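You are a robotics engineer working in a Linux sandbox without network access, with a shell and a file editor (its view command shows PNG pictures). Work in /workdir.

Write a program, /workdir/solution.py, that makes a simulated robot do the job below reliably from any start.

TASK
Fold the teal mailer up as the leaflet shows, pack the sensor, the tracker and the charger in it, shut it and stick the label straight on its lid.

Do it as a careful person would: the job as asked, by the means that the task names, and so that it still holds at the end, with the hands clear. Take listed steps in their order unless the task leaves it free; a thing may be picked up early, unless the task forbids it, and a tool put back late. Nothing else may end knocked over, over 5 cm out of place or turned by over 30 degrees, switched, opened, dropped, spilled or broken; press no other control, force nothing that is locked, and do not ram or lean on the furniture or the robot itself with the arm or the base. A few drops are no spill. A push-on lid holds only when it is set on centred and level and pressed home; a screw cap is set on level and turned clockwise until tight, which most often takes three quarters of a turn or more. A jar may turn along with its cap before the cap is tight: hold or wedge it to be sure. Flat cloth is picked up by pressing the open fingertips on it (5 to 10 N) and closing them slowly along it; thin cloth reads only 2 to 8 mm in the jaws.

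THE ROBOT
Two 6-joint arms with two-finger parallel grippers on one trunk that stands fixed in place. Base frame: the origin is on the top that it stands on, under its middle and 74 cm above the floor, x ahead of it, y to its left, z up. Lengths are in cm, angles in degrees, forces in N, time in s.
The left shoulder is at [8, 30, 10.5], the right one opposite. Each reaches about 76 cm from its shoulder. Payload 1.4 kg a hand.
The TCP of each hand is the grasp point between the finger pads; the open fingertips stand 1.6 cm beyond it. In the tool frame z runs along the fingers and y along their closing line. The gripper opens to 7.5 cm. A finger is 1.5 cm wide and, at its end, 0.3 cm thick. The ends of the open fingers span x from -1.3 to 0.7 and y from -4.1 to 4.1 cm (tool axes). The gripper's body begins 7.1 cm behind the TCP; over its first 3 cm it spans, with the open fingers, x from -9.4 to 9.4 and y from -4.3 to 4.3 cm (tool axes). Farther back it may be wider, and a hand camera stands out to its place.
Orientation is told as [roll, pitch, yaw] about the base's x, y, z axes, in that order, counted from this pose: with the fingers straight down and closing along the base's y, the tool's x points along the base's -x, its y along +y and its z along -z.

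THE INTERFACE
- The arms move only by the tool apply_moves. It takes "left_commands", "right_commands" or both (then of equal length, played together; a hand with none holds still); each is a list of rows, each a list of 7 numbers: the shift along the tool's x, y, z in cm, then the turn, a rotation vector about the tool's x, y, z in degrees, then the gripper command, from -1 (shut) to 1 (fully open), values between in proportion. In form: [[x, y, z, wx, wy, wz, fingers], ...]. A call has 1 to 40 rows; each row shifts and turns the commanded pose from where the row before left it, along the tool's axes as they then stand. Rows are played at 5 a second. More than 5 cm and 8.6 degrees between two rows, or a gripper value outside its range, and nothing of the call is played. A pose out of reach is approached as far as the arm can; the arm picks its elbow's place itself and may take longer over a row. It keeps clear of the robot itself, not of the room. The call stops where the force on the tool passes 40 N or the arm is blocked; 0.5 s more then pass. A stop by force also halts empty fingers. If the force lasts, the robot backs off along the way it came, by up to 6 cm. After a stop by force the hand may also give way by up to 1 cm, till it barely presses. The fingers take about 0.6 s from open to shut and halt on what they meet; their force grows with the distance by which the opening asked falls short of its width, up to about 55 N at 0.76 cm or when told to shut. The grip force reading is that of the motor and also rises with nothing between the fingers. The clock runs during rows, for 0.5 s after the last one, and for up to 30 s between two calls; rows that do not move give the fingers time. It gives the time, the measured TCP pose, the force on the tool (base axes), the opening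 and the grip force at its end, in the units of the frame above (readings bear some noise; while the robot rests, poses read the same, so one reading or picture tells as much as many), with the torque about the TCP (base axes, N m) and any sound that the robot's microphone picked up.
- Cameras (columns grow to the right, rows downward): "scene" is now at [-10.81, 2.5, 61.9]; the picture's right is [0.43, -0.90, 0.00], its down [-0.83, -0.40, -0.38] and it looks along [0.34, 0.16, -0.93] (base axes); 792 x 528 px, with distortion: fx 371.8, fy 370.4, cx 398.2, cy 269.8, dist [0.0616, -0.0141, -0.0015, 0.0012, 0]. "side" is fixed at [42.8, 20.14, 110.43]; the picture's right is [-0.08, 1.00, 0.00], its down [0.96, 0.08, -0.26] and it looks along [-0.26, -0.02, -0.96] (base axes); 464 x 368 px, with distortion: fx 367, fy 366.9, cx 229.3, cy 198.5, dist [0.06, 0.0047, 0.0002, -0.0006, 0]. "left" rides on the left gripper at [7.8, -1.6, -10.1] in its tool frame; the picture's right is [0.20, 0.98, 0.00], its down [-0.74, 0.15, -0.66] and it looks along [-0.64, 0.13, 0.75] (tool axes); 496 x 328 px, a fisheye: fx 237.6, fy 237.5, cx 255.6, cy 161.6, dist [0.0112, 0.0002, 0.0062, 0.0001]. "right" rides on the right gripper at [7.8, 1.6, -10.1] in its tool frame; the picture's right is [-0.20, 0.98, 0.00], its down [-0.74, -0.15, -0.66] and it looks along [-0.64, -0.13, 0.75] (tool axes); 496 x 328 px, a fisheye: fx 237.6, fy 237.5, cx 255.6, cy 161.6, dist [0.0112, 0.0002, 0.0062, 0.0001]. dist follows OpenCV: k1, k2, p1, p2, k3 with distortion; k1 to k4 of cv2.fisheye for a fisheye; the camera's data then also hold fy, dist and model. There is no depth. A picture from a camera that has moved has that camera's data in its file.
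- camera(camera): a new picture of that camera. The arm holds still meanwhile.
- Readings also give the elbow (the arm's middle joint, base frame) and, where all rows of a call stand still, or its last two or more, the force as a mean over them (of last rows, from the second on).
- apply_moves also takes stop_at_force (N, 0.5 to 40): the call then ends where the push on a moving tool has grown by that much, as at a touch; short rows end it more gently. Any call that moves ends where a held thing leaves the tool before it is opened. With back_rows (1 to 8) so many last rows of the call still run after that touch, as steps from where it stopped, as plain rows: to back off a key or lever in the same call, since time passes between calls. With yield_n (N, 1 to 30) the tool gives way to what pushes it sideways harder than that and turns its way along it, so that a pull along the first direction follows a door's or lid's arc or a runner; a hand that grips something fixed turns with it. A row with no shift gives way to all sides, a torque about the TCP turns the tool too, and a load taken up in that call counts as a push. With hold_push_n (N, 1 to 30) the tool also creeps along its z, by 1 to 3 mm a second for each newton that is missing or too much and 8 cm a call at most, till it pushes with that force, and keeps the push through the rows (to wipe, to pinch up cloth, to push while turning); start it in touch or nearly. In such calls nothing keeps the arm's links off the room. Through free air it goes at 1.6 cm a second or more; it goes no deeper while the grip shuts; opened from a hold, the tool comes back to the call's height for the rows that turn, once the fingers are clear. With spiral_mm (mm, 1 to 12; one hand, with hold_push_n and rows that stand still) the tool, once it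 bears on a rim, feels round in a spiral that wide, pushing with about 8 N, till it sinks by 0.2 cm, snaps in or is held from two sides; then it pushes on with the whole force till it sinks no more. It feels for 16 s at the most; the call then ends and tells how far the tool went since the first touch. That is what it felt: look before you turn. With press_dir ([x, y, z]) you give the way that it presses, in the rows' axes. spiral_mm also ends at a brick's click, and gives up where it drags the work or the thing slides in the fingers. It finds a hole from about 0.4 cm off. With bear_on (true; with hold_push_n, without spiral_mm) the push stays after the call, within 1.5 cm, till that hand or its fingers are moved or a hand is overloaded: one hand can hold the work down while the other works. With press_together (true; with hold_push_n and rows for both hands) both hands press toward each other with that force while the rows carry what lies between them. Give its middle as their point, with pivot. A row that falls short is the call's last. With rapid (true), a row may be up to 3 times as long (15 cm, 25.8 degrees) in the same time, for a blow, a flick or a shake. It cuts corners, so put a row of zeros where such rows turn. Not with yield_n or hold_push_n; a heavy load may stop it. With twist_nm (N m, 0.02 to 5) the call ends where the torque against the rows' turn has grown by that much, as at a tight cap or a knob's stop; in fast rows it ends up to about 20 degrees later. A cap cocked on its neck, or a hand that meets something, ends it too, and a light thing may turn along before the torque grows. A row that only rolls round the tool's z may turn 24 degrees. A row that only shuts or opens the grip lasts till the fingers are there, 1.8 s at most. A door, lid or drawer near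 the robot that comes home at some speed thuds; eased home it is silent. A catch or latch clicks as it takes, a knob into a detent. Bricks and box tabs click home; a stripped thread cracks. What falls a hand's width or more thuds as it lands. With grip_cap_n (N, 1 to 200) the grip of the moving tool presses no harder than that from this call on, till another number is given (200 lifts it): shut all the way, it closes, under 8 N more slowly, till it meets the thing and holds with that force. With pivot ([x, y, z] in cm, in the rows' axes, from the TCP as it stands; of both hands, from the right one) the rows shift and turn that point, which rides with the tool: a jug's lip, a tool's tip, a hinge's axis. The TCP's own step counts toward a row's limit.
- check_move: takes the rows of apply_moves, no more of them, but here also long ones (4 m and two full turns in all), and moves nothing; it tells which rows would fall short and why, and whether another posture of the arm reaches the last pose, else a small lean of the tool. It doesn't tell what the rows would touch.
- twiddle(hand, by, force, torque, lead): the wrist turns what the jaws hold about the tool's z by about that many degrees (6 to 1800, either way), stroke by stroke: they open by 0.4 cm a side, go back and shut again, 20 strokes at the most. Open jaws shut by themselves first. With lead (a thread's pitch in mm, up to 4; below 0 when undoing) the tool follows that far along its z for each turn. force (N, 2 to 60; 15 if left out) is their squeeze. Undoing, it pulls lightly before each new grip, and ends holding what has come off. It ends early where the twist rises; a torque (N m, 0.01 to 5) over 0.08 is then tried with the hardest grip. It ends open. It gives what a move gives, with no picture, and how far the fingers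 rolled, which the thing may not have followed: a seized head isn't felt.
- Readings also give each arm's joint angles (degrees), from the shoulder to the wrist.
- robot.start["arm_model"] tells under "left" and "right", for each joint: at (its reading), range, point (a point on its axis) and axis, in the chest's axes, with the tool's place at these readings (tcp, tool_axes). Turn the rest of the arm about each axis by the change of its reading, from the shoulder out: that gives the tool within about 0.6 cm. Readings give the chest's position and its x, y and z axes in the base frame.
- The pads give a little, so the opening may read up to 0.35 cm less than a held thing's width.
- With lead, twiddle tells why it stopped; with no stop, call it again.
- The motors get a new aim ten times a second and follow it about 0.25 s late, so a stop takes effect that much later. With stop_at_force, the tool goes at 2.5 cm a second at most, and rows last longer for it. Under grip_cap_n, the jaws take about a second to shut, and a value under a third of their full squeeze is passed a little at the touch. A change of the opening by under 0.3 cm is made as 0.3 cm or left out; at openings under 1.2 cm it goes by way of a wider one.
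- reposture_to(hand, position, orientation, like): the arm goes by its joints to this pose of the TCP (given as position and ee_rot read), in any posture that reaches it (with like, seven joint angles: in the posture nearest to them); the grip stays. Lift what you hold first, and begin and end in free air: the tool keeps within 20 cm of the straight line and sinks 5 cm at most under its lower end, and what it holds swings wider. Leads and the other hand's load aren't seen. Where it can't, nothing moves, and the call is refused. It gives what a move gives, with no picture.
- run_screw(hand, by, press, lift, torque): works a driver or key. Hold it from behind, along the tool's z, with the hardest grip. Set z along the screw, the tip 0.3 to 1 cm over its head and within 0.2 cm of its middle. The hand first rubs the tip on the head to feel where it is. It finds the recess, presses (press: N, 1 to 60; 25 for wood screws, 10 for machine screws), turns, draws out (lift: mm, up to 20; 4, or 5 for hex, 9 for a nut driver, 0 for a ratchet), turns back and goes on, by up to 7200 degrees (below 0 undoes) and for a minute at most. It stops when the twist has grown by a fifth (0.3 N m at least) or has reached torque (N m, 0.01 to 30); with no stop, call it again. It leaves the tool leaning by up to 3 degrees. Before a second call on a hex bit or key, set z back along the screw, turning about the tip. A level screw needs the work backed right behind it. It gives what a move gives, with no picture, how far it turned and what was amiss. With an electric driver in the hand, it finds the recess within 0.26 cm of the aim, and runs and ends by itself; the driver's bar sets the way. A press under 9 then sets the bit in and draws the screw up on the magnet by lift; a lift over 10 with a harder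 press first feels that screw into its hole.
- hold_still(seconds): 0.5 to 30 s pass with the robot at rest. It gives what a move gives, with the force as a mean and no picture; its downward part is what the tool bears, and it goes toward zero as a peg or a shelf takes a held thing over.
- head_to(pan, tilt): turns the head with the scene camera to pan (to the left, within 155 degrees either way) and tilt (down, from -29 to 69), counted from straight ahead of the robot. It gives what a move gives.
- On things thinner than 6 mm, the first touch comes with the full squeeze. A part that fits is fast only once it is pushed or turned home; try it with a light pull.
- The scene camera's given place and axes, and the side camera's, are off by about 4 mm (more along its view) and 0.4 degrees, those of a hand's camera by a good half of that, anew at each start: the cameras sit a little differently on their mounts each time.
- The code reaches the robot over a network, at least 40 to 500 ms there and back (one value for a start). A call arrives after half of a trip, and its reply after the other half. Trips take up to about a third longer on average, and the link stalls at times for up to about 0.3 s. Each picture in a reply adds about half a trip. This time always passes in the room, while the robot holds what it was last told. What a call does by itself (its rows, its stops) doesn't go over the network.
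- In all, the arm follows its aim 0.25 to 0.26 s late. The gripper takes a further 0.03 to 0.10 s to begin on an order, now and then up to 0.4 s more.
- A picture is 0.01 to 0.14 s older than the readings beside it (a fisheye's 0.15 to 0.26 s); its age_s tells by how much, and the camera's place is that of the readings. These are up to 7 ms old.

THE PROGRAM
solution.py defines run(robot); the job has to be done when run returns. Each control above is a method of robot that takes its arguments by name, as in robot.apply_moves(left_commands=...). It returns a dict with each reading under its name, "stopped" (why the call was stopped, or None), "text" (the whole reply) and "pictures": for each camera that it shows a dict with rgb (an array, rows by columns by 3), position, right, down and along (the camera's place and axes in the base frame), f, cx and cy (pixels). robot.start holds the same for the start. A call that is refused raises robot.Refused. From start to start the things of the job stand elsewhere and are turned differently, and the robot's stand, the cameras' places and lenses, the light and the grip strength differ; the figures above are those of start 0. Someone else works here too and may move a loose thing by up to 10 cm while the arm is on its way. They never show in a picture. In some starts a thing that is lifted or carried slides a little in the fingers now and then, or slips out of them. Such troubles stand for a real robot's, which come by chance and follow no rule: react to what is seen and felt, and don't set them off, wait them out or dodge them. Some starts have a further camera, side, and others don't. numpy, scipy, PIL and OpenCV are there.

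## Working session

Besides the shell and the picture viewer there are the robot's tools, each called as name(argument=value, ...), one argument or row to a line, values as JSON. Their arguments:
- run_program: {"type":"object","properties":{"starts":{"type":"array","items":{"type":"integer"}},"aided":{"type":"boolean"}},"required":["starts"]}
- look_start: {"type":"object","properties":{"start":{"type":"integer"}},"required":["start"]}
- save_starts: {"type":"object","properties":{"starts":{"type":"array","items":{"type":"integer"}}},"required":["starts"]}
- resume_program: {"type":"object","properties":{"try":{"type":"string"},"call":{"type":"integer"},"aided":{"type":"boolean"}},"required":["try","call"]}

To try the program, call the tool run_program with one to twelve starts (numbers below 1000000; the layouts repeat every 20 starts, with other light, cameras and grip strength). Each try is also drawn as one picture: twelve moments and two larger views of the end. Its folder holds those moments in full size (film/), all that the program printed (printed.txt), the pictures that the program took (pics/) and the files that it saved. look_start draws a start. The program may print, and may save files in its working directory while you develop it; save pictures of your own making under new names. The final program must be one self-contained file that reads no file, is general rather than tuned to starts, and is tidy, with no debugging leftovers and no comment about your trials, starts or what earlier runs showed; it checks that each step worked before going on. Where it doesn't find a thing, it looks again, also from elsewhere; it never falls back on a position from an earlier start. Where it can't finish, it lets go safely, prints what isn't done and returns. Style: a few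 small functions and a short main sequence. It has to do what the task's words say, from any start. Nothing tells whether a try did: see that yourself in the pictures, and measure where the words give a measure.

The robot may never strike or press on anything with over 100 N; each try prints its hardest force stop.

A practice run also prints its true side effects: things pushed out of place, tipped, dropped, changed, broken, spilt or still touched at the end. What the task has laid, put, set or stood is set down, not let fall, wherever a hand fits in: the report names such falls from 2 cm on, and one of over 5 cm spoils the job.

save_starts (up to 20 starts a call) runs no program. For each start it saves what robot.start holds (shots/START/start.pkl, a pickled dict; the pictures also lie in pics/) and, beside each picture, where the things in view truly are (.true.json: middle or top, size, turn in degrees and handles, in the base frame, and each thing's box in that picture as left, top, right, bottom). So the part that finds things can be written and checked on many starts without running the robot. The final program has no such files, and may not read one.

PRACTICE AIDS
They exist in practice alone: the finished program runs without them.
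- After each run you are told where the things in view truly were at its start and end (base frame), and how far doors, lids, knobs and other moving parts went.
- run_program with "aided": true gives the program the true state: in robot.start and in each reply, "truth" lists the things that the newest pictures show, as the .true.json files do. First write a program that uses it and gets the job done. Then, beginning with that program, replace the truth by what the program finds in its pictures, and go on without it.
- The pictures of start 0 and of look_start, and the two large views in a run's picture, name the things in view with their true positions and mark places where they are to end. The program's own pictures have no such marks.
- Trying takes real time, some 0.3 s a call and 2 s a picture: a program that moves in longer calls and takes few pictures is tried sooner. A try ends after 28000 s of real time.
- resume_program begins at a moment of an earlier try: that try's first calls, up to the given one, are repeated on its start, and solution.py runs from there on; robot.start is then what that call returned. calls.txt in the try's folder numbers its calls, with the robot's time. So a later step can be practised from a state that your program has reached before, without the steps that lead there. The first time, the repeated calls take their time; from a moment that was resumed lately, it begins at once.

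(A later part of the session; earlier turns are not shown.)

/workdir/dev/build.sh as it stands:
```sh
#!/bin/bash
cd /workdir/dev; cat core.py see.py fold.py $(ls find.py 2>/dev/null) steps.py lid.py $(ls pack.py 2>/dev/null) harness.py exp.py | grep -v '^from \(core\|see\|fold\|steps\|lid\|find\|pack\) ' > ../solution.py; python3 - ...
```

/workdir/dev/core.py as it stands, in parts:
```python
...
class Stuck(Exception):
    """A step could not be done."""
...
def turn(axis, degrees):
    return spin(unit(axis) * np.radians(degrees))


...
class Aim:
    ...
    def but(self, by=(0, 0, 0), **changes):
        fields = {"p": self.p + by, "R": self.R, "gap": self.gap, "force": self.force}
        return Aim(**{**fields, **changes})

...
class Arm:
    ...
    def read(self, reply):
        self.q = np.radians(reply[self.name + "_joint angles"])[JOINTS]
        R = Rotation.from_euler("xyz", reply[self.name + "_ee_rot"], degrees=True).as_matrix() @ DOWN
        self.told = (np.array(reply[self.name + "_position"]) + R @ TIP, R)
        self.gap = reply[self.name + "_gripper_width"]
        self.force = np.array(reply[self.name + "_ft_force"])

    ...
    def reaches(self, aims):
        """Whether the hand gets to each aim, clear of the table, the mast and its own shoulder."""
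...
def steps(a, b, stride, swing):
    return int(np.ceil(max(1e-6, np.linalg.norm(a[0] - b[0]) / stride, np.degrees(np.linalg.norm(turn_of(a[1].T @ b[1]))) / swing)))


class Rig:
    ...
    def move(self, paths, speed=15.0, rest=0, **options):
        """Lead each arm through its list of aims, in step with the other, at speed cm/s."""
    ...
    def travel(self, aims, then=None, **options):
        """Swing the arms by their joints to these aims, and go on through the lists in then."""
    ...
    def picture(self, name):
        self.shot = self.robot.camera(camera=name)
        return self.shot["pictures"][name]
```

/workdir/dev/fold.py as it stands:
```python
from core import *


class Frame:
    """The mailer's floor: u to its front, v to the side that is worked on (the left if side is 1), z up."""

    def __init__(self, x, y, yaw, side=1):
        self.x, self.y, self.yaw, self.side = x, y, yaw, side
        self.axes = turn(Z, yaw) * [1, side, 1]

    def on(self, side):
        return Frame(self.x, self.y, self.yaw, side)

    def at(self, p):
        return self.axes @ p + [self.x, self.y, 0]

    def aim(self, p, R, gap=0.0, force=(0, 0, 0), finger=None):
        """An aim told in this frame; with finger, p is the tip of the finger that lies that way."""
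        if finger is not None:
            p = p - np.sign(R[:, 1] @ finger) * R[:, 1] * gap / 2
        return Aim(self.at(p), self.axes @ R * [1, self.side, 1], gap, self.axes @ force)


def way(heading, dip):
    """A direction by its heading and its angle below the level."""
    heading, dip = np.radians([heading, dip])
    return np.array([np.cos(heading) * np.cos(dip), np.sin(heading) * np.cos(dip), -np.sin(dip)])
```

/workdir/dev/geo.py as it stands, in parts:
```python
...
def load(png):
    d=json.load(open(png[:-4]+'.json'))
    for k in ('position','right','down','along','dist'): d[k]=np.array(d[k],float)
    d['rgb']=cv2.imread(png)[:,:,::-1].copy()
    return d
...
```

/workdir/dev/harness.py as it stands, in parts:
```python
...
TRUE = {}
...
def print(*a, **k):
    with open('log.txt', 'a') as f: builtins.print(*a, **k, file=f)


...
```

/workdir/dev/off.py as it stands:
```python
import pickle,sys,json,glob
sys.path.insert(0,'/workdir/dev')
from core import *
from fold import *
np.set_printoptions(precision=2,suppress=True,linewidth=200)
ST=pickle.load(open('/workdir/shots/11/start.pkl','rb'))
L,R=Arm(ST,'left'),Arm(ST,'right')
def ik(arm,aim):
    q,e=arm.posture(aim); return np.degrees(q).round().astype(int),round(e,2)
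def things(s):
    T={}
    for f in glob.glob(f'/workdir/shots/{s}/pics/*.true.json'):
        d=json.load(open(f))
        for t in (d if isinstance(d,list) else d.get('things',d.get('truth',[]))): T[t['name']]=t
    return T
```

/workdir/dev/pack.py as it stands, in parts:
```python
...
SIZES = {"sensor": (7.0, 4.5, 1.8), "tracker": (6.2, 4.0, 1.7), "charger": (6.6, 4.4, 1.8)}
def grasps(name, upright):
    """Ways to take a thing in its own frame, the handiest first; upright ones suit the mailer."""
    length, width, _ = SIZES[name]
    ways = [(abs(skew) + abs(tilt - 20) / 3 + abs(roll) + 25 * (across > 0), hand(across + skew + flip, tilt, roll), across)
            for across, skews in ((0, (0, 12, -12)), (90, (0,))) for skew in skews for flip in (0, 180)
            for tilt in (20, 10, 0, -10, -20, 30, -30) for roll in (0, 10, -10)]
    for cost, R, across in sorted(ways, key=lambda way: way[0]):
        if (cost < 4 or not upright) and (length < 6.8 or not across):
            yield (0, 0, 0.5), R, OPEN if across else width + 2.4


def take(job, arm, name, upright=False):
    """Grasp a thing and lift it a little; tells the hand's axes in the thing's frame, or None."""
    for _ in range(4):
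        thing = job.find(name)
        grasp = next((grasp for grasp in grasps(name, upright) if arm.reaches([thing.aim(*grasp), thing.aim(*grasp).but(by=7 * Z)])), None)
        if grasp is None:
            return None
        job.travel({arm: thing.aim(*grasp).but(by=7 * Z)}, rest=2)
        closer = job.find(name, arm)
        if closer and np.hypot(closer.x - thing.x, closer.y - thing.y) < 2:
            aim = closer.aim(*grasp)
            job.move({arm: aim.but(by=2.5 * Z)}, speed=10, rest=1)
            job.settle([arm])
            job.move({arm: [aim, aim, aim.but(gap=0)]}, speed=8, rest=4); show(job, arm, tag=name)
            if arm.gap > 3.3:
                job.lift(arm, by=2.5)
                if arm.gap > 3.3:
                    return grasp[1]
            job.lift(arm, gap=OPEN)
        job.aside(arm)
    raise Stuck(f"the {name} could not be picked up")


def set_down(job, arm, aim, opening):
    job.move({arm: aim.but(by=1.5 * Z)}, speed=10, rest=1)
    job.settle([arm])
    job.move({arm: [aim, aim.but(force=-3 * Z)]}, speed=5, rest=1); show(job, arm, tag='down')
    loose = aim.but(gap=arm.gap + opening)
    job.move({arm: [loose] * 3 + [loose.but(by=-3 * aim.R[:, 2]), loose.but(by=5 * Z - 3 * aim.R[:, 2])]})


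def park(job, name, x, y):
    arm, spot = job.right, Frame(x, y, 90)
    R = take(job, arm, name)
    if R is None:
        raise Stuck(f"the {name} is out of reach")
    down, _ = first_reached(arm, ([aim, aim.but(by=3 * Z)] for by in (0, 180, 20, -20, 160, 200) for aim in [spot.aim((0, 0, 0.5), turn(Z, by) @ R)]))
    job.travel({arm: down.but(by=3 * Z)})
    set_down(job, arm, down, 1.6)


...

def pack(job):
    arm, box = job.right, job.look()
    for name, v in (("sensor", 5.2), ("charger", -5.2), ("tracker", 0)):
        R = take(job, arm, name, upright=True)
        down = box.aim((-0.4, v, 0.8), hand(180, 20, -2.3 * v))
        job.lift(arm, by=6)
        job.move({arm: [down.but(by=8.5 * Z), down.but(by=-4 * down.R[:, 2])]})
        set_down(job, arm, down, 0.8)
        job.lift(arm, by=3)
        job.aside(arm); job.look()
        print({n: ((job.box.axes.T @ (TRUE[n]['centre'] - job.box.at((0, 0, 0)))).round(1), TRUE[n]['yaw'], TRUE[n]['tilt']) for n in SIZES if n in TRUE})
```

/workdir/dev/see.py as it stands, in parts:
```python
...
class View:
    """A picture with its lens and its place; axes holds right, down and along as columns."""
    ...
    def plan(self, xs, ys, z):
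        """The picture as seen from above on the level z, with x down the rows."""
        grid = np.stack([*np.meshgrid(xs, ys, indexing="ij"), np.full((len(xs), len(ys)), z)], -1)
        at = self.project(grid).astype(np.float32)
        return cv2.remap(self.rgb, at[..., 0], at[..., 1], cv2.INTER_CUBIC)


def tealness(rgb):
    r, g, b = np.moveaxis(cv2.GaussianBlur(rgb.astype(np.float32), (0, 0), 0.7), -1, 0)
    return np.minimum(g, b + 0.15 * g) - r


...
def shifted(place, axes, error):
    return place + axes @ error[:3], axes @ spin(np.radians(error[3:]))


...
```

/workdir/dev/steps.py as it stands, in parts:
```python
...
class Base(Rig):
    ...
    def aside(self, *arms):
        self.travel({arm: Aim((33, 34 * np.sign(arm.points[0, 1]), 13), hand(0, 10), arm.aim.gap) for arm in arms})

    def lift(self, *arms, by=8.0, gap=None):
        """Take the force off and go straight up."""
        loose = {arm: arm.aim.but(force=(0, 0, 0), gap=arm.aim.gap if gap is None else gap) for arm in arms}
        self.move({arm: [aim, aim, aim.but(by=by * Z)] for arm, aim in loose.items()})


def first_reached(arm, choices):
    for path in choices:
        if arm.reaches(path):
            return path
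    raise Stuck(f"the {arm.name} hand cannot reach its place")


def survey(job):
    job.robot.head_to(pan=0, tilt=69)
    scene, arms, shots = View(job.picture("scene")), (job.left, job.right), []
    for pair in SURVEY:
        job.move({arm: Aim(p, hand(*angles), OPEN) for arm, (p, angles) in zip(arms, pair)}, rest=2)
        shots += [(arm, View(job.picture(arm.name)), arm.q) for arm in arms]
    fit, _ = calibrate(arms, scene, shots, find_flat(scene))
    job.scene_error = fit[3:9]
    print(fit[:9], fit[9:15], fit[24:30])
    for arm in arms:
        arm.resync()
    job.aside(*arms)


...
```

```bash
cd /workdir/dev; python3 - <<'E'
s=open('pack.py').read()
s=s.replace("for tilt in (20, 10, 0, -10, -20, 30, -30) for roll","for tilt in (20, 10, 0, -10, -20, 30) for roll")
s=s.replace("job.lift(arm, by=2.5)","job.lift(arm, by=5)")
a=s.index("def park("); b=s.index("def pack(")
s=s[:a]+'''def park(job, name, spot):
    arm = job.right
    R = take(job, arm, name)
    if R is None:
        raise Stuck(f"the {name} is out of reach")
    down, _ = first_reached(arm, ([aim, aim.but(by=5 * Z)] for by in (0, 180, 15, -15, 165, 195) for aim in [spot.aim((0, 0, 0.5), turn(Z, by) @ R)]))
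    job.travel({arm: down.but(by=5 * Z)})
    set_down(job, arm, down, 1.6)


def clear_table(job):
    spots = {"sensor": Frame(job.edge - 12.7, -32, -80), "tracker": Frame(job.edge - 4.2, -35, 0), "charger": Frame(job.edge - 4.2, -28, 0)}
    for name, spot in spots.items():
        park(job, name, spot)
    job.aside(job.right); job.picture('scene'); print({n: (TRUE[n]['centre'], TRUE[n]['yaw']) for n in SIZES})


'''+s[b:]
s=s.replace('''        job.lift(arm, by=6)
        job.move({arm: [down.but(by=8.5 * Z), down.but(by=-4 * down.R[:, 2])]})
''','''        job.lift(arm, by=4)
        job.travel({arm: down.but(by=9 * Z - 2 * down.R[:, 2] * (1, 1, 0))}, then={arm: [down.but(by=-4 * down.R[:, 2])]})
''')
open('pack.py','w').write(s)
E
./build.sh; cat > t20.py <<'E'
from t14 import *
from pack import *
for edge in (33,35):
  spots = {"sensor": Frame(edge - 12.7, -32, -80), "tracker": Frame(edge - 4.2, -35, 0), "charger": Frame(edge - 4.2, -28, 0)}
  for s in range(20):
    T=things(s); row=[]
    for n,spot in spots.items():
        th=Frame(*T[n]['centre'][:2],T[n]['yaw']%180)
        g=next((g for g in grasps(n,False) if R.reaches([th.aim(*g),th.aim(*g).but(by=7*Z)])),None)
        if g is None: row.append('NONE'); continue
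        ok=[by for by in (0,180,15,-15,165,195) if R.reaches([spot.aim((0,0,z),turn(Z,by)@g[1]) for z in (.5,5.5)])]
        sp=Frame(spot.x,spot.y,spot.yaw+(ok[0] if ok else 0))
        g2=next((g for g in grasps(n,True) if R.reaches([sp.aim(*g),sp.aim(*g).but(by=9*Z)])),None)
        row.append(f"{n[0]} z{g[1][:,2].round(1)} gap{g[2]:.1f} {ok[:1]} {g2 is not None}")
    print(edge,s,*row,sep=' | ')
E
python3 t20.py
```

```text
33 | 0 | s z[ 0.3  0.  -0.9] gap6.9 [0] True | t z[-0.2  0.  -1. ] gap6.4 [0] True | c z[-0.2  0.  -1. ] gap6.8 [0] True
33 | 1 | s z[ 0.3  0.  -0.9] gap6.9 [0] True | t z[-0.3  0.  -0.9] gap6.4 [0] True | c z[ 0.   0.3 -0.9] gap7.5 [0] True
33 | 2 | s z[ 0.3  0.  -0.9] gap6.9 [0] True | t z[-0.3  0.  -0.9] gap6.4 [0] True | c z[-0.  -0.3 -0.9] gap7.5 [0] True
33 | 3 | s z[ 0.3  0.  -0.9] gap6.9 [0] True | t z[-0.2  0.  -1. ] gap6.4 [0] True | c z[ 0.   0.3 -0.9] gap7.5 [0] True
33 | 4 | s z[ 0.3  0.  -0.9] gap6.9 [0] True | t z[-0.2  0.  -1. ] gap6.4 [0] True | c z[ 0.  0. -1.] gap7.5 [0] True
33 | 5 | s z[ 0.3  0.  -0.9] gap6.9 [0] True | t z[ 0.3  0.  -0.9] gap6.4 [0] True | c z[-0.  -0.3 -0.9] gap7.5 [0] True
33 | 6 | s z[ 0.3  0.  -0.9] gap6.9 [0] True | t z[ 0.2  0.  -1. ] gap6.4 [0] True | c z[ 0.   0.3 -0.9] gap7.5 [0] True
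33 | 7 | s z[ 0.3  0.  -0.9] gap6.9 [0] True | t z[-0.2  0.  -1. ] gap6.4 [0] True | c z[-0.3 -0.1 -0.9] gap6.8 [0] True
33 | 8 | s z[ 0.3  0.  -0.9] gap6.9 [0] True | t z[-0.2  0.  -1. ] gap6.4 [0] True | c z[ 0.3  0.  -0.9] gap6.8 [0] True
33 | 9 | s z[ 0.3  0.  -0.9] gap6.9 [0] True | t z[-0.2  0.  -1. ] gap6.4 [0] True | c z[ 0.   0.3 -0.9] gap7.5 [0] True
33 | 10 | s z[ 0.3  0.  -0.9] gap6.9 [0] True | t z[ 0.3  0.  -0.9] gap6.4 [0] True | c z[ 0.   0.3 -0.9] gap7.5 [0] True
33 | 11 | s z[ 0.3  0.  -0.9] gap6.9 [0] True | t z[ 0.2  0.2 -1. ] gap6.4 [0] True | c z[ 0.   0.3 -0.9] gap7.5 [0] True
33 | 12 | s z[ 0.3  0.  -0.9] gap6.9 [0] True | t z[-0.3  0.  -0.9] gap6.4 [0] True | c z[ 0.4  0.1 -0.9] gap6.8 [15] True
33 | 13 | s z[ 0.3  0.  -0.9] gap6.9 [0] True | t z[ 0.3  0.  -0.9] gap6.4 [0] True | c z[ 0.   0.3 -0.9] gap7.5 [0] True
33 | 14 | s z[ 0.3  0.  -0.9] gap6.9 [0] True | t z[ 0.3  0.  -0.9] gap6.4 [0] True | c z[ 0.3  0.2 -0.9] gap6.8 [0] True
33 | 15 | s z[ 0.3  0.  -0.9] gap6.9 [0] True | t z[ 0.3  0.  -0.9] gap6.4 [0] True | c z[-0.  -0.2 -1. ] gap7.5 [0] True
33 | 16 | s z[ 0.3  0.  -0.9] gap6.9 [0] True | t z[-0.2  0.  -1. ] gap6.4 [0] True | c z[ 0.3  0.  -0.9] gap6.8 [0] True
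33 | 17 | s z[ 0.3  0.  -0.9] gap6.9 [0] True | t z[ 0.2  0.  -1. ] gap6.4 [0] True | c z[ 0.   0.3 -0.9] gap7.5 [0] True
33 | 18 | s z[ 0.3  0.  -0.9] gap6.9 [0] True | t z[ 0.3  0.  -0.9] gap6.4 [0] True | c z[-0.2  0.  -1. ] gap6.8 [0] True
33 | 19 | s z[ 0.3  0.  -0.9] gap6.9 [0] True | t z[ 0.3  0.  -0.9] gap6.4 [0] True | c z[ 0.  0. -1.] gap6.8 [0] True
35 | 0 | s z[ 0.3  0.  -0.9] gap6.9 [0] True | t z[-0.2  0.  -1. ] gap6.4 [0] True | c z[-0.2  0.  -1. ] gap6.8 [0] True
35 | 1 | s z[ 0.3  0.  -0.9] gap6.9 [0] True | t z[-0.3  0.  -0.9] gap6.4 [0] True | c z[ 0.   0.3 -0.9] gap7.5 [0] True
35 | 2 | s z[ 0.3  0.  -0.9] gap6.9 [0] True | t z[-0.3  0.  -0.9] gap6.4 [0] True | c z[-0.  -0.3 -0.9] gap7.5 [0] True
35 | 3 | s z[ 0.3  0.  -0.9] gap6.9 [0] True | t z[-0.2  0.  -1. ] gap6.4 [0] True | c z[ 0.   0.3 -0.9] gap7.5 [0] True
35 | 4 | s z[ 0.3  0.  -0.9] gap6.9 [0] True | t z[-0.2  0.  -1. ] gap6.4 [0] True | c z[ 0.  0. -1.] gap7.5 [0] True
35 | 5 | s z[ 0.3  0.  -0.9] gap6.9 [0] True | t z[ 0.3  0.  -0.9] gap6.4 [0] True | c z[-0.  -0.3 -0.9] gap7.5 [0] True
35 | 6 | s z[ 0.3  0.  -0.9] gap6.9 [0] True | t z[ 0.2  0.  -1. ] gap6.4 [0] True | c z[ 0.   0.3 -0.9] gap7.5 [0] True
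35 | 7 | s z[ 0.3  0.  -0.9] gap6.9 [0] True | t z[-0.2  0.  -1. ] gap6.4 [0] True | c z[-0.3 -0.1 -0.9] gap6.8 [0] True
35 | 8 | s z[ 0.3  0.  -0.9] gap6.9 [0] True | t z[-0.2  0.  -1. ] gap6.4 [0] True | c z[ 0.3  0.  -0.9] gap6.8 [0] True
35 | 9 | s z[ 0.3  0.  -0.9] gap6.9 [0] True | t z[-0.2  0.  -1. ] gap6.4 [0] True | c z[ 0.   0.3 -0.9] gap7.5 [0] True
35 | 10 | s z[ 0.3  0.  -0.9] gap6.9 [0] True | t z[ 0.3  0.  -0.9] gap6.4 [0] True | c z[ 0.   0.3 -0.9] gap7.5 [0] True
35 | 11 | s z[ 0.3  0.  -0.9] gap6.9 [0] True | t z[ 0.2  0.2 -1. ] gap6.4 [0] True | c z[ 0.   0.3 -0.9] gap7.5 [0] True
35 | 12 | s z[ 0.3  0.  -0.9] gap6.9 [0] True | t z[-0.3  0.  -0.9] gap6.4 [0] True | c z[ 0.4  0.1 -0.9] gap6.8 [0] True
35 | 13 | s z[ 0.3  0.  -0.9] gap6.9 [0] True | t z[ 0.3  0.  -0.9] gap6.4 [0] True | c z[ 0.   0.3 -0.9] gap7.5 [0] True
35 | 14 | s z[ 0.3  0.  -0.9] gap6.9 [0] True | t z[ 0.3  0.  -0.9] gap6.4 [0] True | c z[ 0.3  0.2 -0.9] gap6.8 [0] True
35 | 15 | s z[ 0.3  0.  -0.9] gap6.9 [0] True | t z[ 0.3  0.  -0.9] gap6.4 [0] True | c z[-0.  -0.2 -1. ] gap7.5 [0] True
35 | 16 | s z[ 0.3  0.  -0.9] gap6.9 [0] True | t z[-0.2  0.  -1. ] gap6.4 [0] True | c z[ 0.3  0.  -0.9] gap6.8 [0] True
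35 | 17 | s z[ 0.3  0.  -0.9] gap6.9 [0] True | t z[ 0.2  0.  -1. ] gap6.4 [0] True | c z[ 0.   0.3 -0.9] gap7.5 [0] True
35 | 18 | s z[ 0.3  0.  -0.9] gap6.9 [0] True | t z[ 0.3  0.  -0.9] gap6.4 [0] True | c z[-0.2  0.  -1. ] gap6.8 [0] True
35 | 19 | s z[ 0.3  0.  -0.9] gap6.9 [0] True | t z[ 0.3  0.  -0.9] gap6.4 [0] True | c z[ 0.  0. -1.] gap6.8 [0] True
```

```bash
cd /workdir/dev; cat >> see.py <<'E'


def find_edge(view):
    """How far ahead the grey table ends above the brown floor."""
    xs = np.arange(27, 42, 0.05)
    r, _, b = np.moveaxis(view.plan(xs, np.arange(-22, 22, 0.5), 0).astype(np.float32), -1, 0)
    rise = np.gradient(cv2.GaussianBlur((r - b) * (r > 0.9 * b), (1, 0), 0, sigmaY=3), axis=0)
    fall = -np.gradient(cv2.GaussianBlur(b, (1, 0), 0, sigmaY=3), axis=0)
    clear = np.minimum(rise.max(0), fall.max(0))
    return float(np.median(xs[fall.argmax(0)][clear >= np.percentile(clear, 60)]))
E
python3 - <<'E'
s=open('/workdir/dev/steps.py').read()
s=s.replace("""    job.scene_error = fit[3:9]
    print(fit[:9], fit[9:15], fit[24:30])
""","""    job.scene_error = fit[3:9]
    scene.place, scene.axes = shifted(scene.place, scene.axes, job.scene_error)
    job.edge = find_edge(scene)
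    print(job.edge, fit[:9], fit[9:15], fit[24:30])
""")
open('/workdir/dev/steps.py','w').write(s)
E
cat > t21.py <<'E'
from off import *
from see import *
print([round(find_edge(View(pickle.load(open(f'/workdir/shots/{s}/start.pkl','rb'))['pictures']['scene'])),1) for s in range(20)])
E
python3 t21.py; ./build.sh
```

```text
[35.7, 35.1, 35.1, 34.3, 34.1, 33.8, 36.8, 34.7, 37.0, 33.8, 35.2, 38.7, 37.4, 36.5, 36.5, 33.3, 35.5, 34.2, 37.1, 33.6]
```

```bash
cd /workdir/dev; cat > t21.py <<'E'
from off import *
from see import *
T=[]
for s in (11,8,12,15):
    v=View(pickle.load(open(f'/workdir/shots/{s}/start.pkl','rb'))['pictures']['scene'])
    xs = np.arange(27, 42, 0.05)
    im=v.plan(xs,np.arange(-22,22,.15),0).copy(); k=int((find_edge(v)-27)/.05); im[k,:40]=255,0,0
    T.append(im)
cv2.imwrite('/workdir/view/a.png',np.hstack(T)[...,::-1])
E
python3 t21.py
```

```text
(no output)
```

View /workdir/view/a.png

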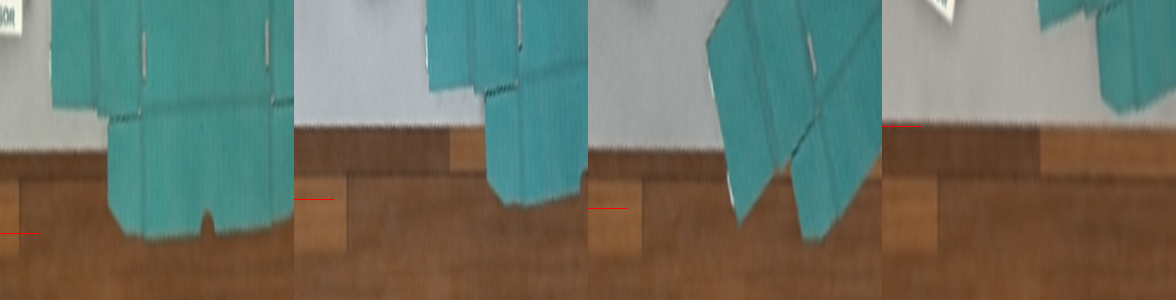

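```bash
cd /workdir/dev; python3 - <<'E'
s=open('see.py').read()
s=s[:s.index("def find_edge")]+'''def find_edge(view):
    """How far ahead the grey table ends above the brown floor."""
    xs = np.arange(28, 41, 0.05)
    plan = view.plan(xs, np.arange(-30, 22, 0.4), 0)
    r, _, b = np.moveaxis(cv2.GaussianBlur(plan.astype(np.float32), (1, 0), 0, sigmaY=3), -1, 0)
    fall = -np.gradient(b, axis=0) * (tealness(plan).max(0) < 14) * (r[-30:].mean(0) > 1.3 * b[-30:].mean(0))
    return float(np.median(xs[fall.argmax(0)][fall.max(0) > 0.6 * fall.max()]))
'''
open('see.py','w').write(s)
E
cat > t21.py <<'E'
from off import *
from see import *
print([round(find_edge(View(pickle.load(open(f'/workdir/shots/{s}/start.pkl','rb'))['pictures']['scene'])),1) for s in range(20)])
E
python3 t21.py; ./build.sh
```

```text
[33.6, 33.6, 35.2, 33.8, 33.9, 33.8, 34.1, 34.4, 33.3, 33.7, 32.8, 34.6, 34.4, 34.4, 34.0, 33.2, 33.2, 34.1, 34.5, 33.6]
```

run_program(
  starts=[11,12,19,5,1],
  aided=true,
)

```text
start 11: the program ran to its end; ended at 44 s after 32 calls; force stops 0; side effects: kit sensor is still touched; picture: runs/034_start11/film.png
truly, at the start (base frame, cm): teal mailer middle [25.8, 9.1, 0.2], turned 92.0 degrees; sensor middle [24.7, -21.1, 0.9], turned 88.0 degrees; teal mailer inside top [25.4, 9.1, 0.3], turned 92.0 degrees; tracker middle [13.4, -19.8, 0.9], turned 118.0 degrees; charger middle [1.3, -14.4, 0.9], turned 87.0 degrees; label middle [13.2, 53.2, 7.5], turned 119.0 degrees; teal mailer right front ear middle [34.1, 21.3, 0.2], turned to -0.0 degrees (shut 90.0, open 0.0); teal mailer right inner wall middle [25.3, 29.0, 0.2], turned to 0.0 degrees (shut 90.0, open 0.0); teal mailer right wall top middle [25.4, 25.6, 0.2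], turned to 0.0 degrees (shut 90.0, open 0.0); teal mailer right outer wall middle [25.5, 22.1, 0.2], turned to -0.0 degrees (shut 90.0, open 0.0); teal mailer front wall middle [34.6, 9.3, 0.2], turned to -0.0 degrees (shut 90.0, open 0.0); teal mailer left inner wall middle [26.4, -10.8, 0.2], turned to 0.0 degrees (shut 90.0, open 0.0); teal mailer right back ear middle [16.8, 20.8, 0.2], turned to 0.0 degrees (shut 90.0, open 0.0); teal mailer left wall top middle [26.3, -7.4, 0.2], turned to 0.0 degrees (shut 90.0, open 0.0); teal mailer left front ear middle [34.8, -2.6, 0.2], turned to -0.0 degrees (shut 90.0, open 0.0); teal mailer left outer wall middle [26.2, -3.9, 0.2], turned to -0.0 degrees (shut 90.0, open 0.0)
truly, at the end (base frame, cm): teal mailer middle [25.8, 9.1, 0.2], turned 92.0 degrees; sensor middle [21.4, -25.8, 6.1], turned 30.0 degrees; teal mailer inside top [25.4, 9.1, 0.3], turned 92.0 degrees; tracker middle [13.4, -19.8, 0.9], turned 118.0 degrees; charger middle [1.3, -14.4, 0.9], turned 87.0 degrees; label middle [13.2, 53.2, 7.5], turned 119.0 degrees; teal mailer right inner wall middle [25.3, 29.0, 0.2], turned to 0.0 degrees (shut 90.0, open 0.0); teal mailer left inner wall middle [26.4, -10.8, 0.2], turned to 0.0 degrees (shut 90.0, open 0.0); teal mailer right wall top middle [25.4, 25.6, 0.2], turned to 0.0 degrees (shut 90.0, open 0.0); teal mailer right front ear middle [34.1, 21.3, 0.2], turned to -0.0 degrees (shut 90.0, open 0.0); teal mailer right outer wall middle [25.5, 22.1, 0.2], turned to -0.0 degrees (shut 90.0, open 0.0); teal mailer left wall top middle [26.3, -7.4, 0.2], turned to 0.0 degrees (shut 90.0, open 0.0); teal mailer left outer wall middle [26.2, -3.9, 0.2], turned to -0.0 degrees (shut 90.0, open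 0.0); teal mailer left back ear middle [17.5, -3.1, 0.2], turned to 0.0 degrees (shut 90.0, open 0.0); teal mailer right back ear middle [16.8, 20.8, 0.2], turned to 0.0 degrees (shut 90.0, open 0.0); teal mailer left lid wing middle [8.7, -2.4, 0.2], turned to 0.0 degrees (shut 90.0, open 0.0)
truly, parts that move: teal mailer right front ear turns from 90 (shut) to 0 (open) degrees: -0 at the start, -0 to -0 on the way, -0 at the end; teal mailer right inner wall turns from 90 (shut) to 0 (open) degrees: 0 at the start, 0 to 0 on the way, 0 at the end; teal mailer right wall top turns from 90 (shut) to 0 (open) degrees: 0 at the start, 0 to 0 on the way, 0 at the end; teal mailer right outer wall turns from 90 (shut) to 0 (open) degrees: -0 at the start, -0 to -0 on the way, -0 at the end; teal mailer front wall turns from 90 (shut) to 0 (open) degrees: -0 at the start, -0 to -0 on the way, -0 at the end; teal mailer left inner wall turns from 90 (shut) to 0 (open) degrees: 0 at the start, 0 to 0 on the way, 0 at the end; teal mailer right back ear turns from 90 (shut) to 0 (open) degrees: 0 at the start, 0 to 0 on the way, 0 at the end; teal mailer left wall top turns from 90 (shut) to 0 (open) degrees: 0 at the start, 0 to 0 on the way, 0 at the end

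start 12: the program ran to its end; ended at 297 s after 165 calls; force stops 1, the hardest at 45 N; side effects: kit mailer is still touched; picture: runs/034_start12/film.png
truly, at the start (base frame, cm): teal mailer middle [21.9, 18.1, 0.2], turned 119.0 degrees; sensor middle [22.1, -15.2, 0.9], turned 74.0 degrees; teal mailer inside top [21.6, 17.9, 0.3], turned 119.0 degrees; tracker middle [13.0, -16.4, 0.9], turned 87.0 degrees; charger middle [3.3, -10.4, 0.9], turned 64.0 degrees; label middle [14.9, 51.8, 7.5], turned 59.0 degrees; teal mailer front wall middle [29.7, 22.2, 0.2], turned to 0.0 degrees (shut 90.0, open 0.0); teal mailer right front ear middle [23.8, 32.7, 0.2], turned to -0.0 degrees (shut 90.0, open 0.0); teal mailer left front ear middle [35.3, 11.7, 0.2], turned to -0.0 degrees (shut 90.0, open 0.0); teal mailer right outer wall middle [15.7, 29.5, 0.2], turned to -0.0 degrees (shut 90.0, open 0.0); teal mailer left outer wall middle [28.2, 6.6, 0.2], turned to -0.0 degrees (shut 90.0, open 0.0); teal mailer right wall top middle [14.1, 32.5, 0.2], turned to 0.0 degrees (shut 90.0, open 0.0); teal mailer left wall top middle [29.8, 3.6, 0.2], turned to 0.0 degrees (shut 90.0, open 0.0); teal mailer right inner wall middle [12.4, 35.6, 0.2], turned to 0.0 degrees (shut 90.0, open 0.0); teal mailer left inner wall middle [31.5, 0.6, 0.2], turned to 0.0 degrees (shut 90.0, open 0.0); teal mailer back wall middle [14.2, 13.8, 0.2], turned to -0.0 degrees (shut 90.0, open 0.0)
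truly, at the end (base frame, cm): teal mailer middle [29.9, 0.3, 0.2], turned 59.0 degrees; sensor middle [20.5, -32.1, 0.9], turned -81.0 degrees; teal mailer inside top [29.5, 0.6, 0.3], turned 59.0 degrees; tracker middle [28.9, -35.1, 0.9], turned -1.0 degrees; charger middle [29.3, -28.2, 0.9], turned -13.0 degrees; label middle [14.9, 51.8, 7.5], turned 59.0 degrees; teal mailer right back ear middle [31.4, 10.2, 3.6], turned to 94.4 degrees (shut 90.0, open 0.0); teal mailer left wall top middle [21.4, -13.8, 0.2], turned to 0.0 degrees (shut 90.0, open 0.0); teal mailer left outer wall middle [23.2, -10.8, 0.2], turned to 0.0 degrees (shut 90.0, open 0.0); teal mailer left inner wall middle [19.7, -16.8, 0.2], turned to 0.0 degrees (shut 90.0, open 0.0); teal mailer left front ear middle [28.1, -10.0, 3.6], turned to 83.1 degrees (shut 90.0, open 0.0); teal mailer back wall middle [24.5, 3.5, 3.3], turned to 80.0 degrees (shut 90.0, open 0.0); teal mailer right outer wall middle [36.5, 11.5, 0.2], turned to 0.3 degrees (shut 90.0, open 0.0); teal mailer left back ear middle [17.4, -5.7, 2.9], turned to -34.6 degrees (shut 90.0, open 0.0); teal mailer front wall middle [35.2, -2.8, 3.2], turned to 79.4 degrees (shut 90.0, open 0.0); teal mailer right front ear middle [42.2, 6.6, 2.9], turned to -28.7 degrees (shut 90.0, open 0.0)
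truly, parts that move: teal mailer front wall turns from 90 (shut) to 0 (open) degrees: 0 at the start, 0 to 155.6 on the way, 79.4 at the end; teal mailer right front ear turns from 90 (shut) to 0 (open) degrees: -0 at the start, -59.9 to -0 on the way, -28.7 at the end; teal mailer left front ear turns from 90 (shut) to 0 (open) degrees: -0 at the start, -59.9 to 154.9 on the way, 83.1 at the end; teal mailer right outer wall turns from 90 (shut) to 0 (open) degrees: -0 at the start, -0.5 to 0.6 on the way, 0.3 at the end; teal mailer left outer wall turns from 90 (shut) to 0 (open) degrees: -0 at the start, -0.1 to -0 on the way, 0 at the end; teal mailer right wall top turns from 90 (shut) to 0 (open) degrees: 0 at the start, 0 to 0 on the way, -0 at the end; teal mailer left wall top turns from 90 (shut) to 0 (open) degrees: 0 at the start, 0 to 0 on the way, 0 at the end; teal mailer right inner wall turns from 90 (shut) to 0 (open) degrees: 0 at the start, 0 to 0 on the way, -0 at the end

start 19: the program ran to its end; ended at 146 s after 74 calls; force stops 0; side effects: none; picture: runs/034_start19/film.png
truly, at the start (base frame, cm): teal mailer middle [21.4, 17.8, 0.2], turned 63.0 degrees; sensor middle [22.4, -6.0, 0.9], turned 99.0 degrees; teal mailer inside top [21.0, 17.9, 0.3], turned 63.0 degrees; tracker middle [24.0, -15.1, 0.9], turned 115.0 degrees; charger middle [7.7, -10.0, 0.9], turned 86.0 degrees; label middle [8.6, 51.9, 7.5], turned 65.0 degrees; teal mailer right front ear middle [34.5, 24.6, 0.2], turned to -0.0 degrees (shut 90.0, open 0.0); teal mailer right inner wall middle [30.4, 35.5, 0.2], turned to 0.0 degrees (shut 90.0, open 0.0); teal mailer right wall top middle [28.8, 32.5, 0.2], turned to 0.0 degrees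 (shut 90.0, open 0.0); teal mailer right outer wall middle [27.2, 29.4, 0.2], turned to -0.0 degrees (shut 90.0, open 0.0); teal mailer front wall middle [29.2, 13.8, 0.2], turned to 0.0 degrees (shut 90.0, open 0.0); teal mailer right back ear middle [19.1, 32.4, 0.2], turned to 0.0 degrees (shut 90.0, open 0.0); teal mailer back wall middle [13.5, 21.7, 0.2], turned to -0.0 degrees (shut 90.0, open 0.0); teal mailer right lid wing middle [10.8, 35.5, 0.2], turned to 0.0 degrees (shut 90.0, open 0.0); teal mailer left front ear middle [23.7, 3.2, 0.2], turned to -0.0 degrees (shut 90.0, open 0.0); teal mailer left outer wall middle [15.5, 6.2, 0.2], turned to -0.0 degrees (shut 90.0, open 0.0)
truly, at the end (base frame, cm): teal mailer middle [21.4, 17.8, 0.2], turned 63.0 degrees; sensor middle [21.1, -32.4, 0.9], turned -84.0 degrees; teal mailer inside top [21.0, 17.9, 0.3], turned 63.0 degrees; tracker middle [29.7, -35.1, 0.9], turned -1.0 degrees; charger middle [4.5, -4.4, 0.9], turned 88.0 degrees; label middle [8.6, 51.9, 7.5], turned 65.0 degrees; teal mailer right inner wall middle [30.4, 35.5, 0.2], turned to 0.0 degrees (shut 90.0, open 0.0); teal mailer right wall top middle [28.8, 32.5, 0.2], turned to 0.0 degrees (shut 90.0, open 0.0); teal mailer right outer wall middle [27.2, 29.4, 0.2], turned to -0.0 degrees (shut 90.0, open 0.0); teal mailer right front ear middle [34.5, 24.6, 0.2], turned to -0.0 degrees (shut 90.0, open 0.0); teal mailer right back ear middle [19.1, 32.4, 0.2], turned to 0.0 degrees (shut 90.0, open 0.0); teal mailer front wall middle [29.2, 13.8, 0.2], turned to 0.0 degrees (shut 90.0, open 0.0); teal mailer right lid wing middle [10.8, 35.5, 0.2], turned to 0.0 degrees (shut 90.0, open 0.0); teal mailer back wall middle [13.5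, 21.7, 0.2], turned to -0.0 degrees (shut 90.0, open 0.0); teal mailer lid middle [5.8, 25.6, 0.2], turned to -0.0 degrees (shut 90.0, open 0.0); label feeder middle [4.9, 53.6, 3.8], turned 65.0 degrees
truly, parts that move: teal mailer right front ear turns from 90 (shut) to 0 (open) degrees: -0 at the start, -0 to -0 on the way, -0 at the end; teal mailer right inner wall turns from 90 (shut) to 0 (open) degrees: 0 at the start, 0 to 0 on the way, 0 at the end; teal mailer right wall top turns from 90 (shut) to 0 (open) degrees: 0 at the start, 0 to 0 on the way, 0 at the end; teal mailer right outer wall turns from 90 (shut) to 0 (open) degrees: -0 at the start, -0 to -0 on the way, -0 at the end; teal mailer front wall turns from 90 (shut) to 0 (open) degrees: 0 at the start, 0 to 0 on the way, 0 at the end; teal mailer right back ear turns from 90 (shut) to 0 (open) degrees: 0 at the start, 0 to 0 on the way, 0 at the end; teal mailer back wall turns from 90 (shut) to 0 (open) degrees: -0 at the start, -0 to -0 on the way, -0 at the end; teal mailer right lid wing turns from 90 (shut) to 0 (open) degrees: 0 at the start, 0 to 0 on the way, 0 at the end

start 5: the program ran to its end; ended at 581 s after 372 calls; force stops 0; side effects: kit mailer on the floor; picture: runs/034_start5/film.png
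truly, at the start (base frame, cm): teal mailer middle [20.9, 21.1, 0.2], turned 89.0 degrees; sensor middle [22.9, -8.3, 0.9], turned 99.0 degrees; teal mailer inside top [20.5, 21.1, 0.3], turned 89.0 degrees; tracker middle [13.7, -9.1, 0.9], turned 117.0 degrees; charger middle [3.3, -13.0, 0.9], turned 123.0 degrees; label middle [5.5, 50.1, 7.5], turned 108.0 degrees; teal mailer right front ear middle [29.7, 33.0, 0.2], turned to -0.0 degrees (shut 90.0, open 0.0); teal mailer front wall middle [29.6, 21.0, 0.2], turned to 0.0 degrees (shut 90.0, open 0.0); teal mailer right outer wall middle [21.0, 34.1, 0.2], turned to -0.0 degrees (shut 90.0, open 0.0); teal mailer right wall top middle [21.1, 37.6, 0.2], turned to 0.0 degrees (shut 90.0, open 0.0); teal mailer right inner wall middle [21.1, 41.1, 0.2], turned to 0.0 degrees (shut 90.0, open 0.0); teal mailer left front ear middle [29.4, 9.1, 0.2], turned to -0.0 degrees (shut 90.0, open 0.0); teal mailer right back ear middle [12.3, 33.2, 0.2], turned to 0.0 degrees (shut 90.0, open 0.0); teal mailer left outer wall middle [20.7, 8.1, 0.2], turned to -0.0 degrees (shut 90.0, open 0.0); teal mailer back wall middle [12.1, 21.2, 0.2], turned to -0.0 degrees (shut 90.0, open 0.0); teal mailer left wall top middle [20.7, 4.7, 0.2], turned to 0.0 degrees (shut 90.0, open 0.0)
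truly, at the end (base frame, cm): teal mailer middle [35.1, -10.8, -69.0], turned -125.0 degrees; sensor middle [21.3, -32.0, 0.9], turned -80.0 degrees; tracker middle [29.4, -34.8, 0.9], turned -1.0 degrees; charger middle [29.8, -28.0, 0.9], turned 0.0 degrees; label middle [5.5, 50.1, 7.5], turned 108.0 degrees; label feeder middle [1.7, 48.8, 3.8], turned 108.0 degrees
truly, parts that move: teal mailer right front ear turns from 90 (shut) to 0 (open) degrees: -0 at the start, -69.3 to 164.3 on the way, 89.5 at the end; teal mailer front wall turns from 90 (shut) to 0 (open) degrees: 0 at the start, 0 to 158.5 on the way, 90.9 at the end; teal mailer right outer wall turns from 90 (shut) to 0 (open) degrees: -0 at the start, -0.4 to 90.4 on the way, 89.5 at the end; teal mailer right wall top turns from 90 (shut) to 0 (open) degrees: 0 at the start, 0 to 99.2 on the way, 91.8 at the end; teal mailer right inner wall turns from 90 (shut) to 0 (open) degrees: 0 at the start, 0 to 106.8 on the way, 87.5 at the end; teal mailer left front ear turns from 90 (shut) to 0 (open) degrees: -0 at the start, -69.3 to 155.8 on the way, 41.4 at the end; teal mailer right back ear turns from 90 (shut) to 0 (open) degrees: 0 at the start, -71.4 to 166.5 on the way, 89.5 at the end; teal mailer left outer wall turns from 90 (shut) to 0 (open) degrees: -0 at the start, -0 to 15.8 on the way, 2.4 at the end

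start 1: the program ran to its end; ended at 165 s after 88 calls; force stops 1, the hardest at 40 N; side effects: kit mailer is still touched; picture: runs/034_start1/film.png
truly, at the start (base frame, cm): teal mailer middle [21.6, 13.9, 0.2], turned 114.0 degrees; sensor middle [26.7, -15.4, 0.9], turned 102.0 degrees; teal mailer inside top [21.2, 13.8, 0.3], turned 114.0 degrees; tracker middle [13.2, -17.1, 0.9], turned 92.0 degrees; charger middle [6.2, -15.3, 0.9], turned 102.0 degrees; label middle [9.0, 60.7, 7.5], turned 99.0 degrees; teal mailer right front ear middle [24.6, 28.4, 0.2], turned to -0.0 degrees (shut 90.0, open 0.0); teal mailer front wall middle [29.6, 17.5, 0.2], turned to 0.0 degrees (shut 90.0, open 0.0); teal mailer left front ear middle [34.4, 6.5, 0.2], turned to -0.0 degrees (shut 90.0, open 0.0); teal mailer right outer wall middle [16.3, 25.8, 0.2], turned to -0.0 degrees (shut 90.0, open 0.0); teal mailer right wall top middle [14.9, 29.0, 0.2], turned to 0.0 degrees (shut 90.0, open 0.0); teal mailer right inner wall middle [13.5, 32.1, 0.2], turned to 0.0 degrees (shut 90.0, open 0.0); teal mailer left inner wall middle [29.6, -4.3, 0.2], turned to 0.0 degrees (shut 90.0, open 0.0); teal mailer left outer wall middle [26.8, 2.0, 0.2], turned to -0.0 degrees (shut 90.0, open 0.0); teal mailer left wall top middle [28.3, -1.1, 0.2], turned to 0.0 degrees (shut 90.0, open 0.0); teal mailer right back ear middle [8.8, 21.4, 0.2], turned to 0.0 degrees (shut 90.0, open 0.0)
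truly, at the end (base frame, cm): teal mailer middle [25.9, 16.9, 0.2], turned 115.0 degrees; sensor middle [21.1, -32.3, 0.9], turned -79.0 degrees; teal mailer inside top [25.5, 16.8, 0.3], turned 115.0 degrees; tracker middle [30.8, -35.1, 0.9], turned 0.0 degrees; charger middle [30.0, -28.2, 0.9], turned 0.0 degrees; label middle [9.0, 60.7, 7.5], turned 99.0 degrees; teal mailer back wall middle [17.9, 13.2, 0.2], turned to -0.0 degrees (shut 90.0, open 0.0); teal mailer front wall middle [33.8, 20.6, 0.2], turned to 0.1 degrees (shut 90.0, open 0.0); teal mailer left outer wall middle [31.4, 5.2, 0.2], turned to 0.0 degrees (shut 90.0, open 0.0); teal mailer right outer wall middle [20.3, 28.7, 0.2], turned to 0.0 degrees (shut 90.0, open 0.0); teal mailer left back ear middle [23.1, 2.4, 0.2], turned to 0.0 degrees (shut 90.0, open 0.0); teal mailer right back ear middle [12.9, 24.1, 0.2], turned to 0.0 degrees (shut 90.0, open 0.0); teal mailer right front ear middle [28.6, 31.5, 0.2], turned to 0.0 degrees (shut 90.0, open 0.0); teal mailer lid middle [10.0, 9.5, 0.2], turned to 0.1 degrees (shut 90.0, open 0.0); teal mailer left front ear middle [38.8, 9.7, 0.2], turned to 0.0 degrees (shut 90.0, open 0.0); teal mailer left wall top middle [32.8, 2.0, 0.2], turned to 0.0 degrees (shut 90.0, open 0.0)
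truly, parts that move: teal mailer right front ear turns from 90 (shut) to 0 (open) degrees: -0 at the start, -0 to -0 on the way, 0 at the end; teal mailer front wall turns from 90 (shut) to 0 (open) degrees: 0 at the start, 0 to 0.1 on the way, 0.1 at the end; teal mailer left front ear turns from 90 (shut) to 0 (open) degrees: -0 at the start, -0 to -0 on the way, 0 at the end; teal mailer right outer wall turns from 90 (shut) to 0 (open) degrees: -0 at the start, -0 to -0 on the way, 0 at the end; teal mailer right wall top turns from 90 (shut) to 0 (open) degrees: 0 at the start, 0 to 0 on the way, 0 at the end; teal mailer right inner wall turns from 90 (shut) to 0 (open) degrees: 0 at the start, 0 to 0 on the way, 0 at the end; teal mailer left inner wall turns from 90 (shut) to 0 (open) degrees: 0 at the start, 0 to 0 on the way, 0 at the end; teal mailer left outer wall turns from 90 (shut) to 0 (open) degrees: -0 at the start, -0 to -0 on the way, 0 at the end
```

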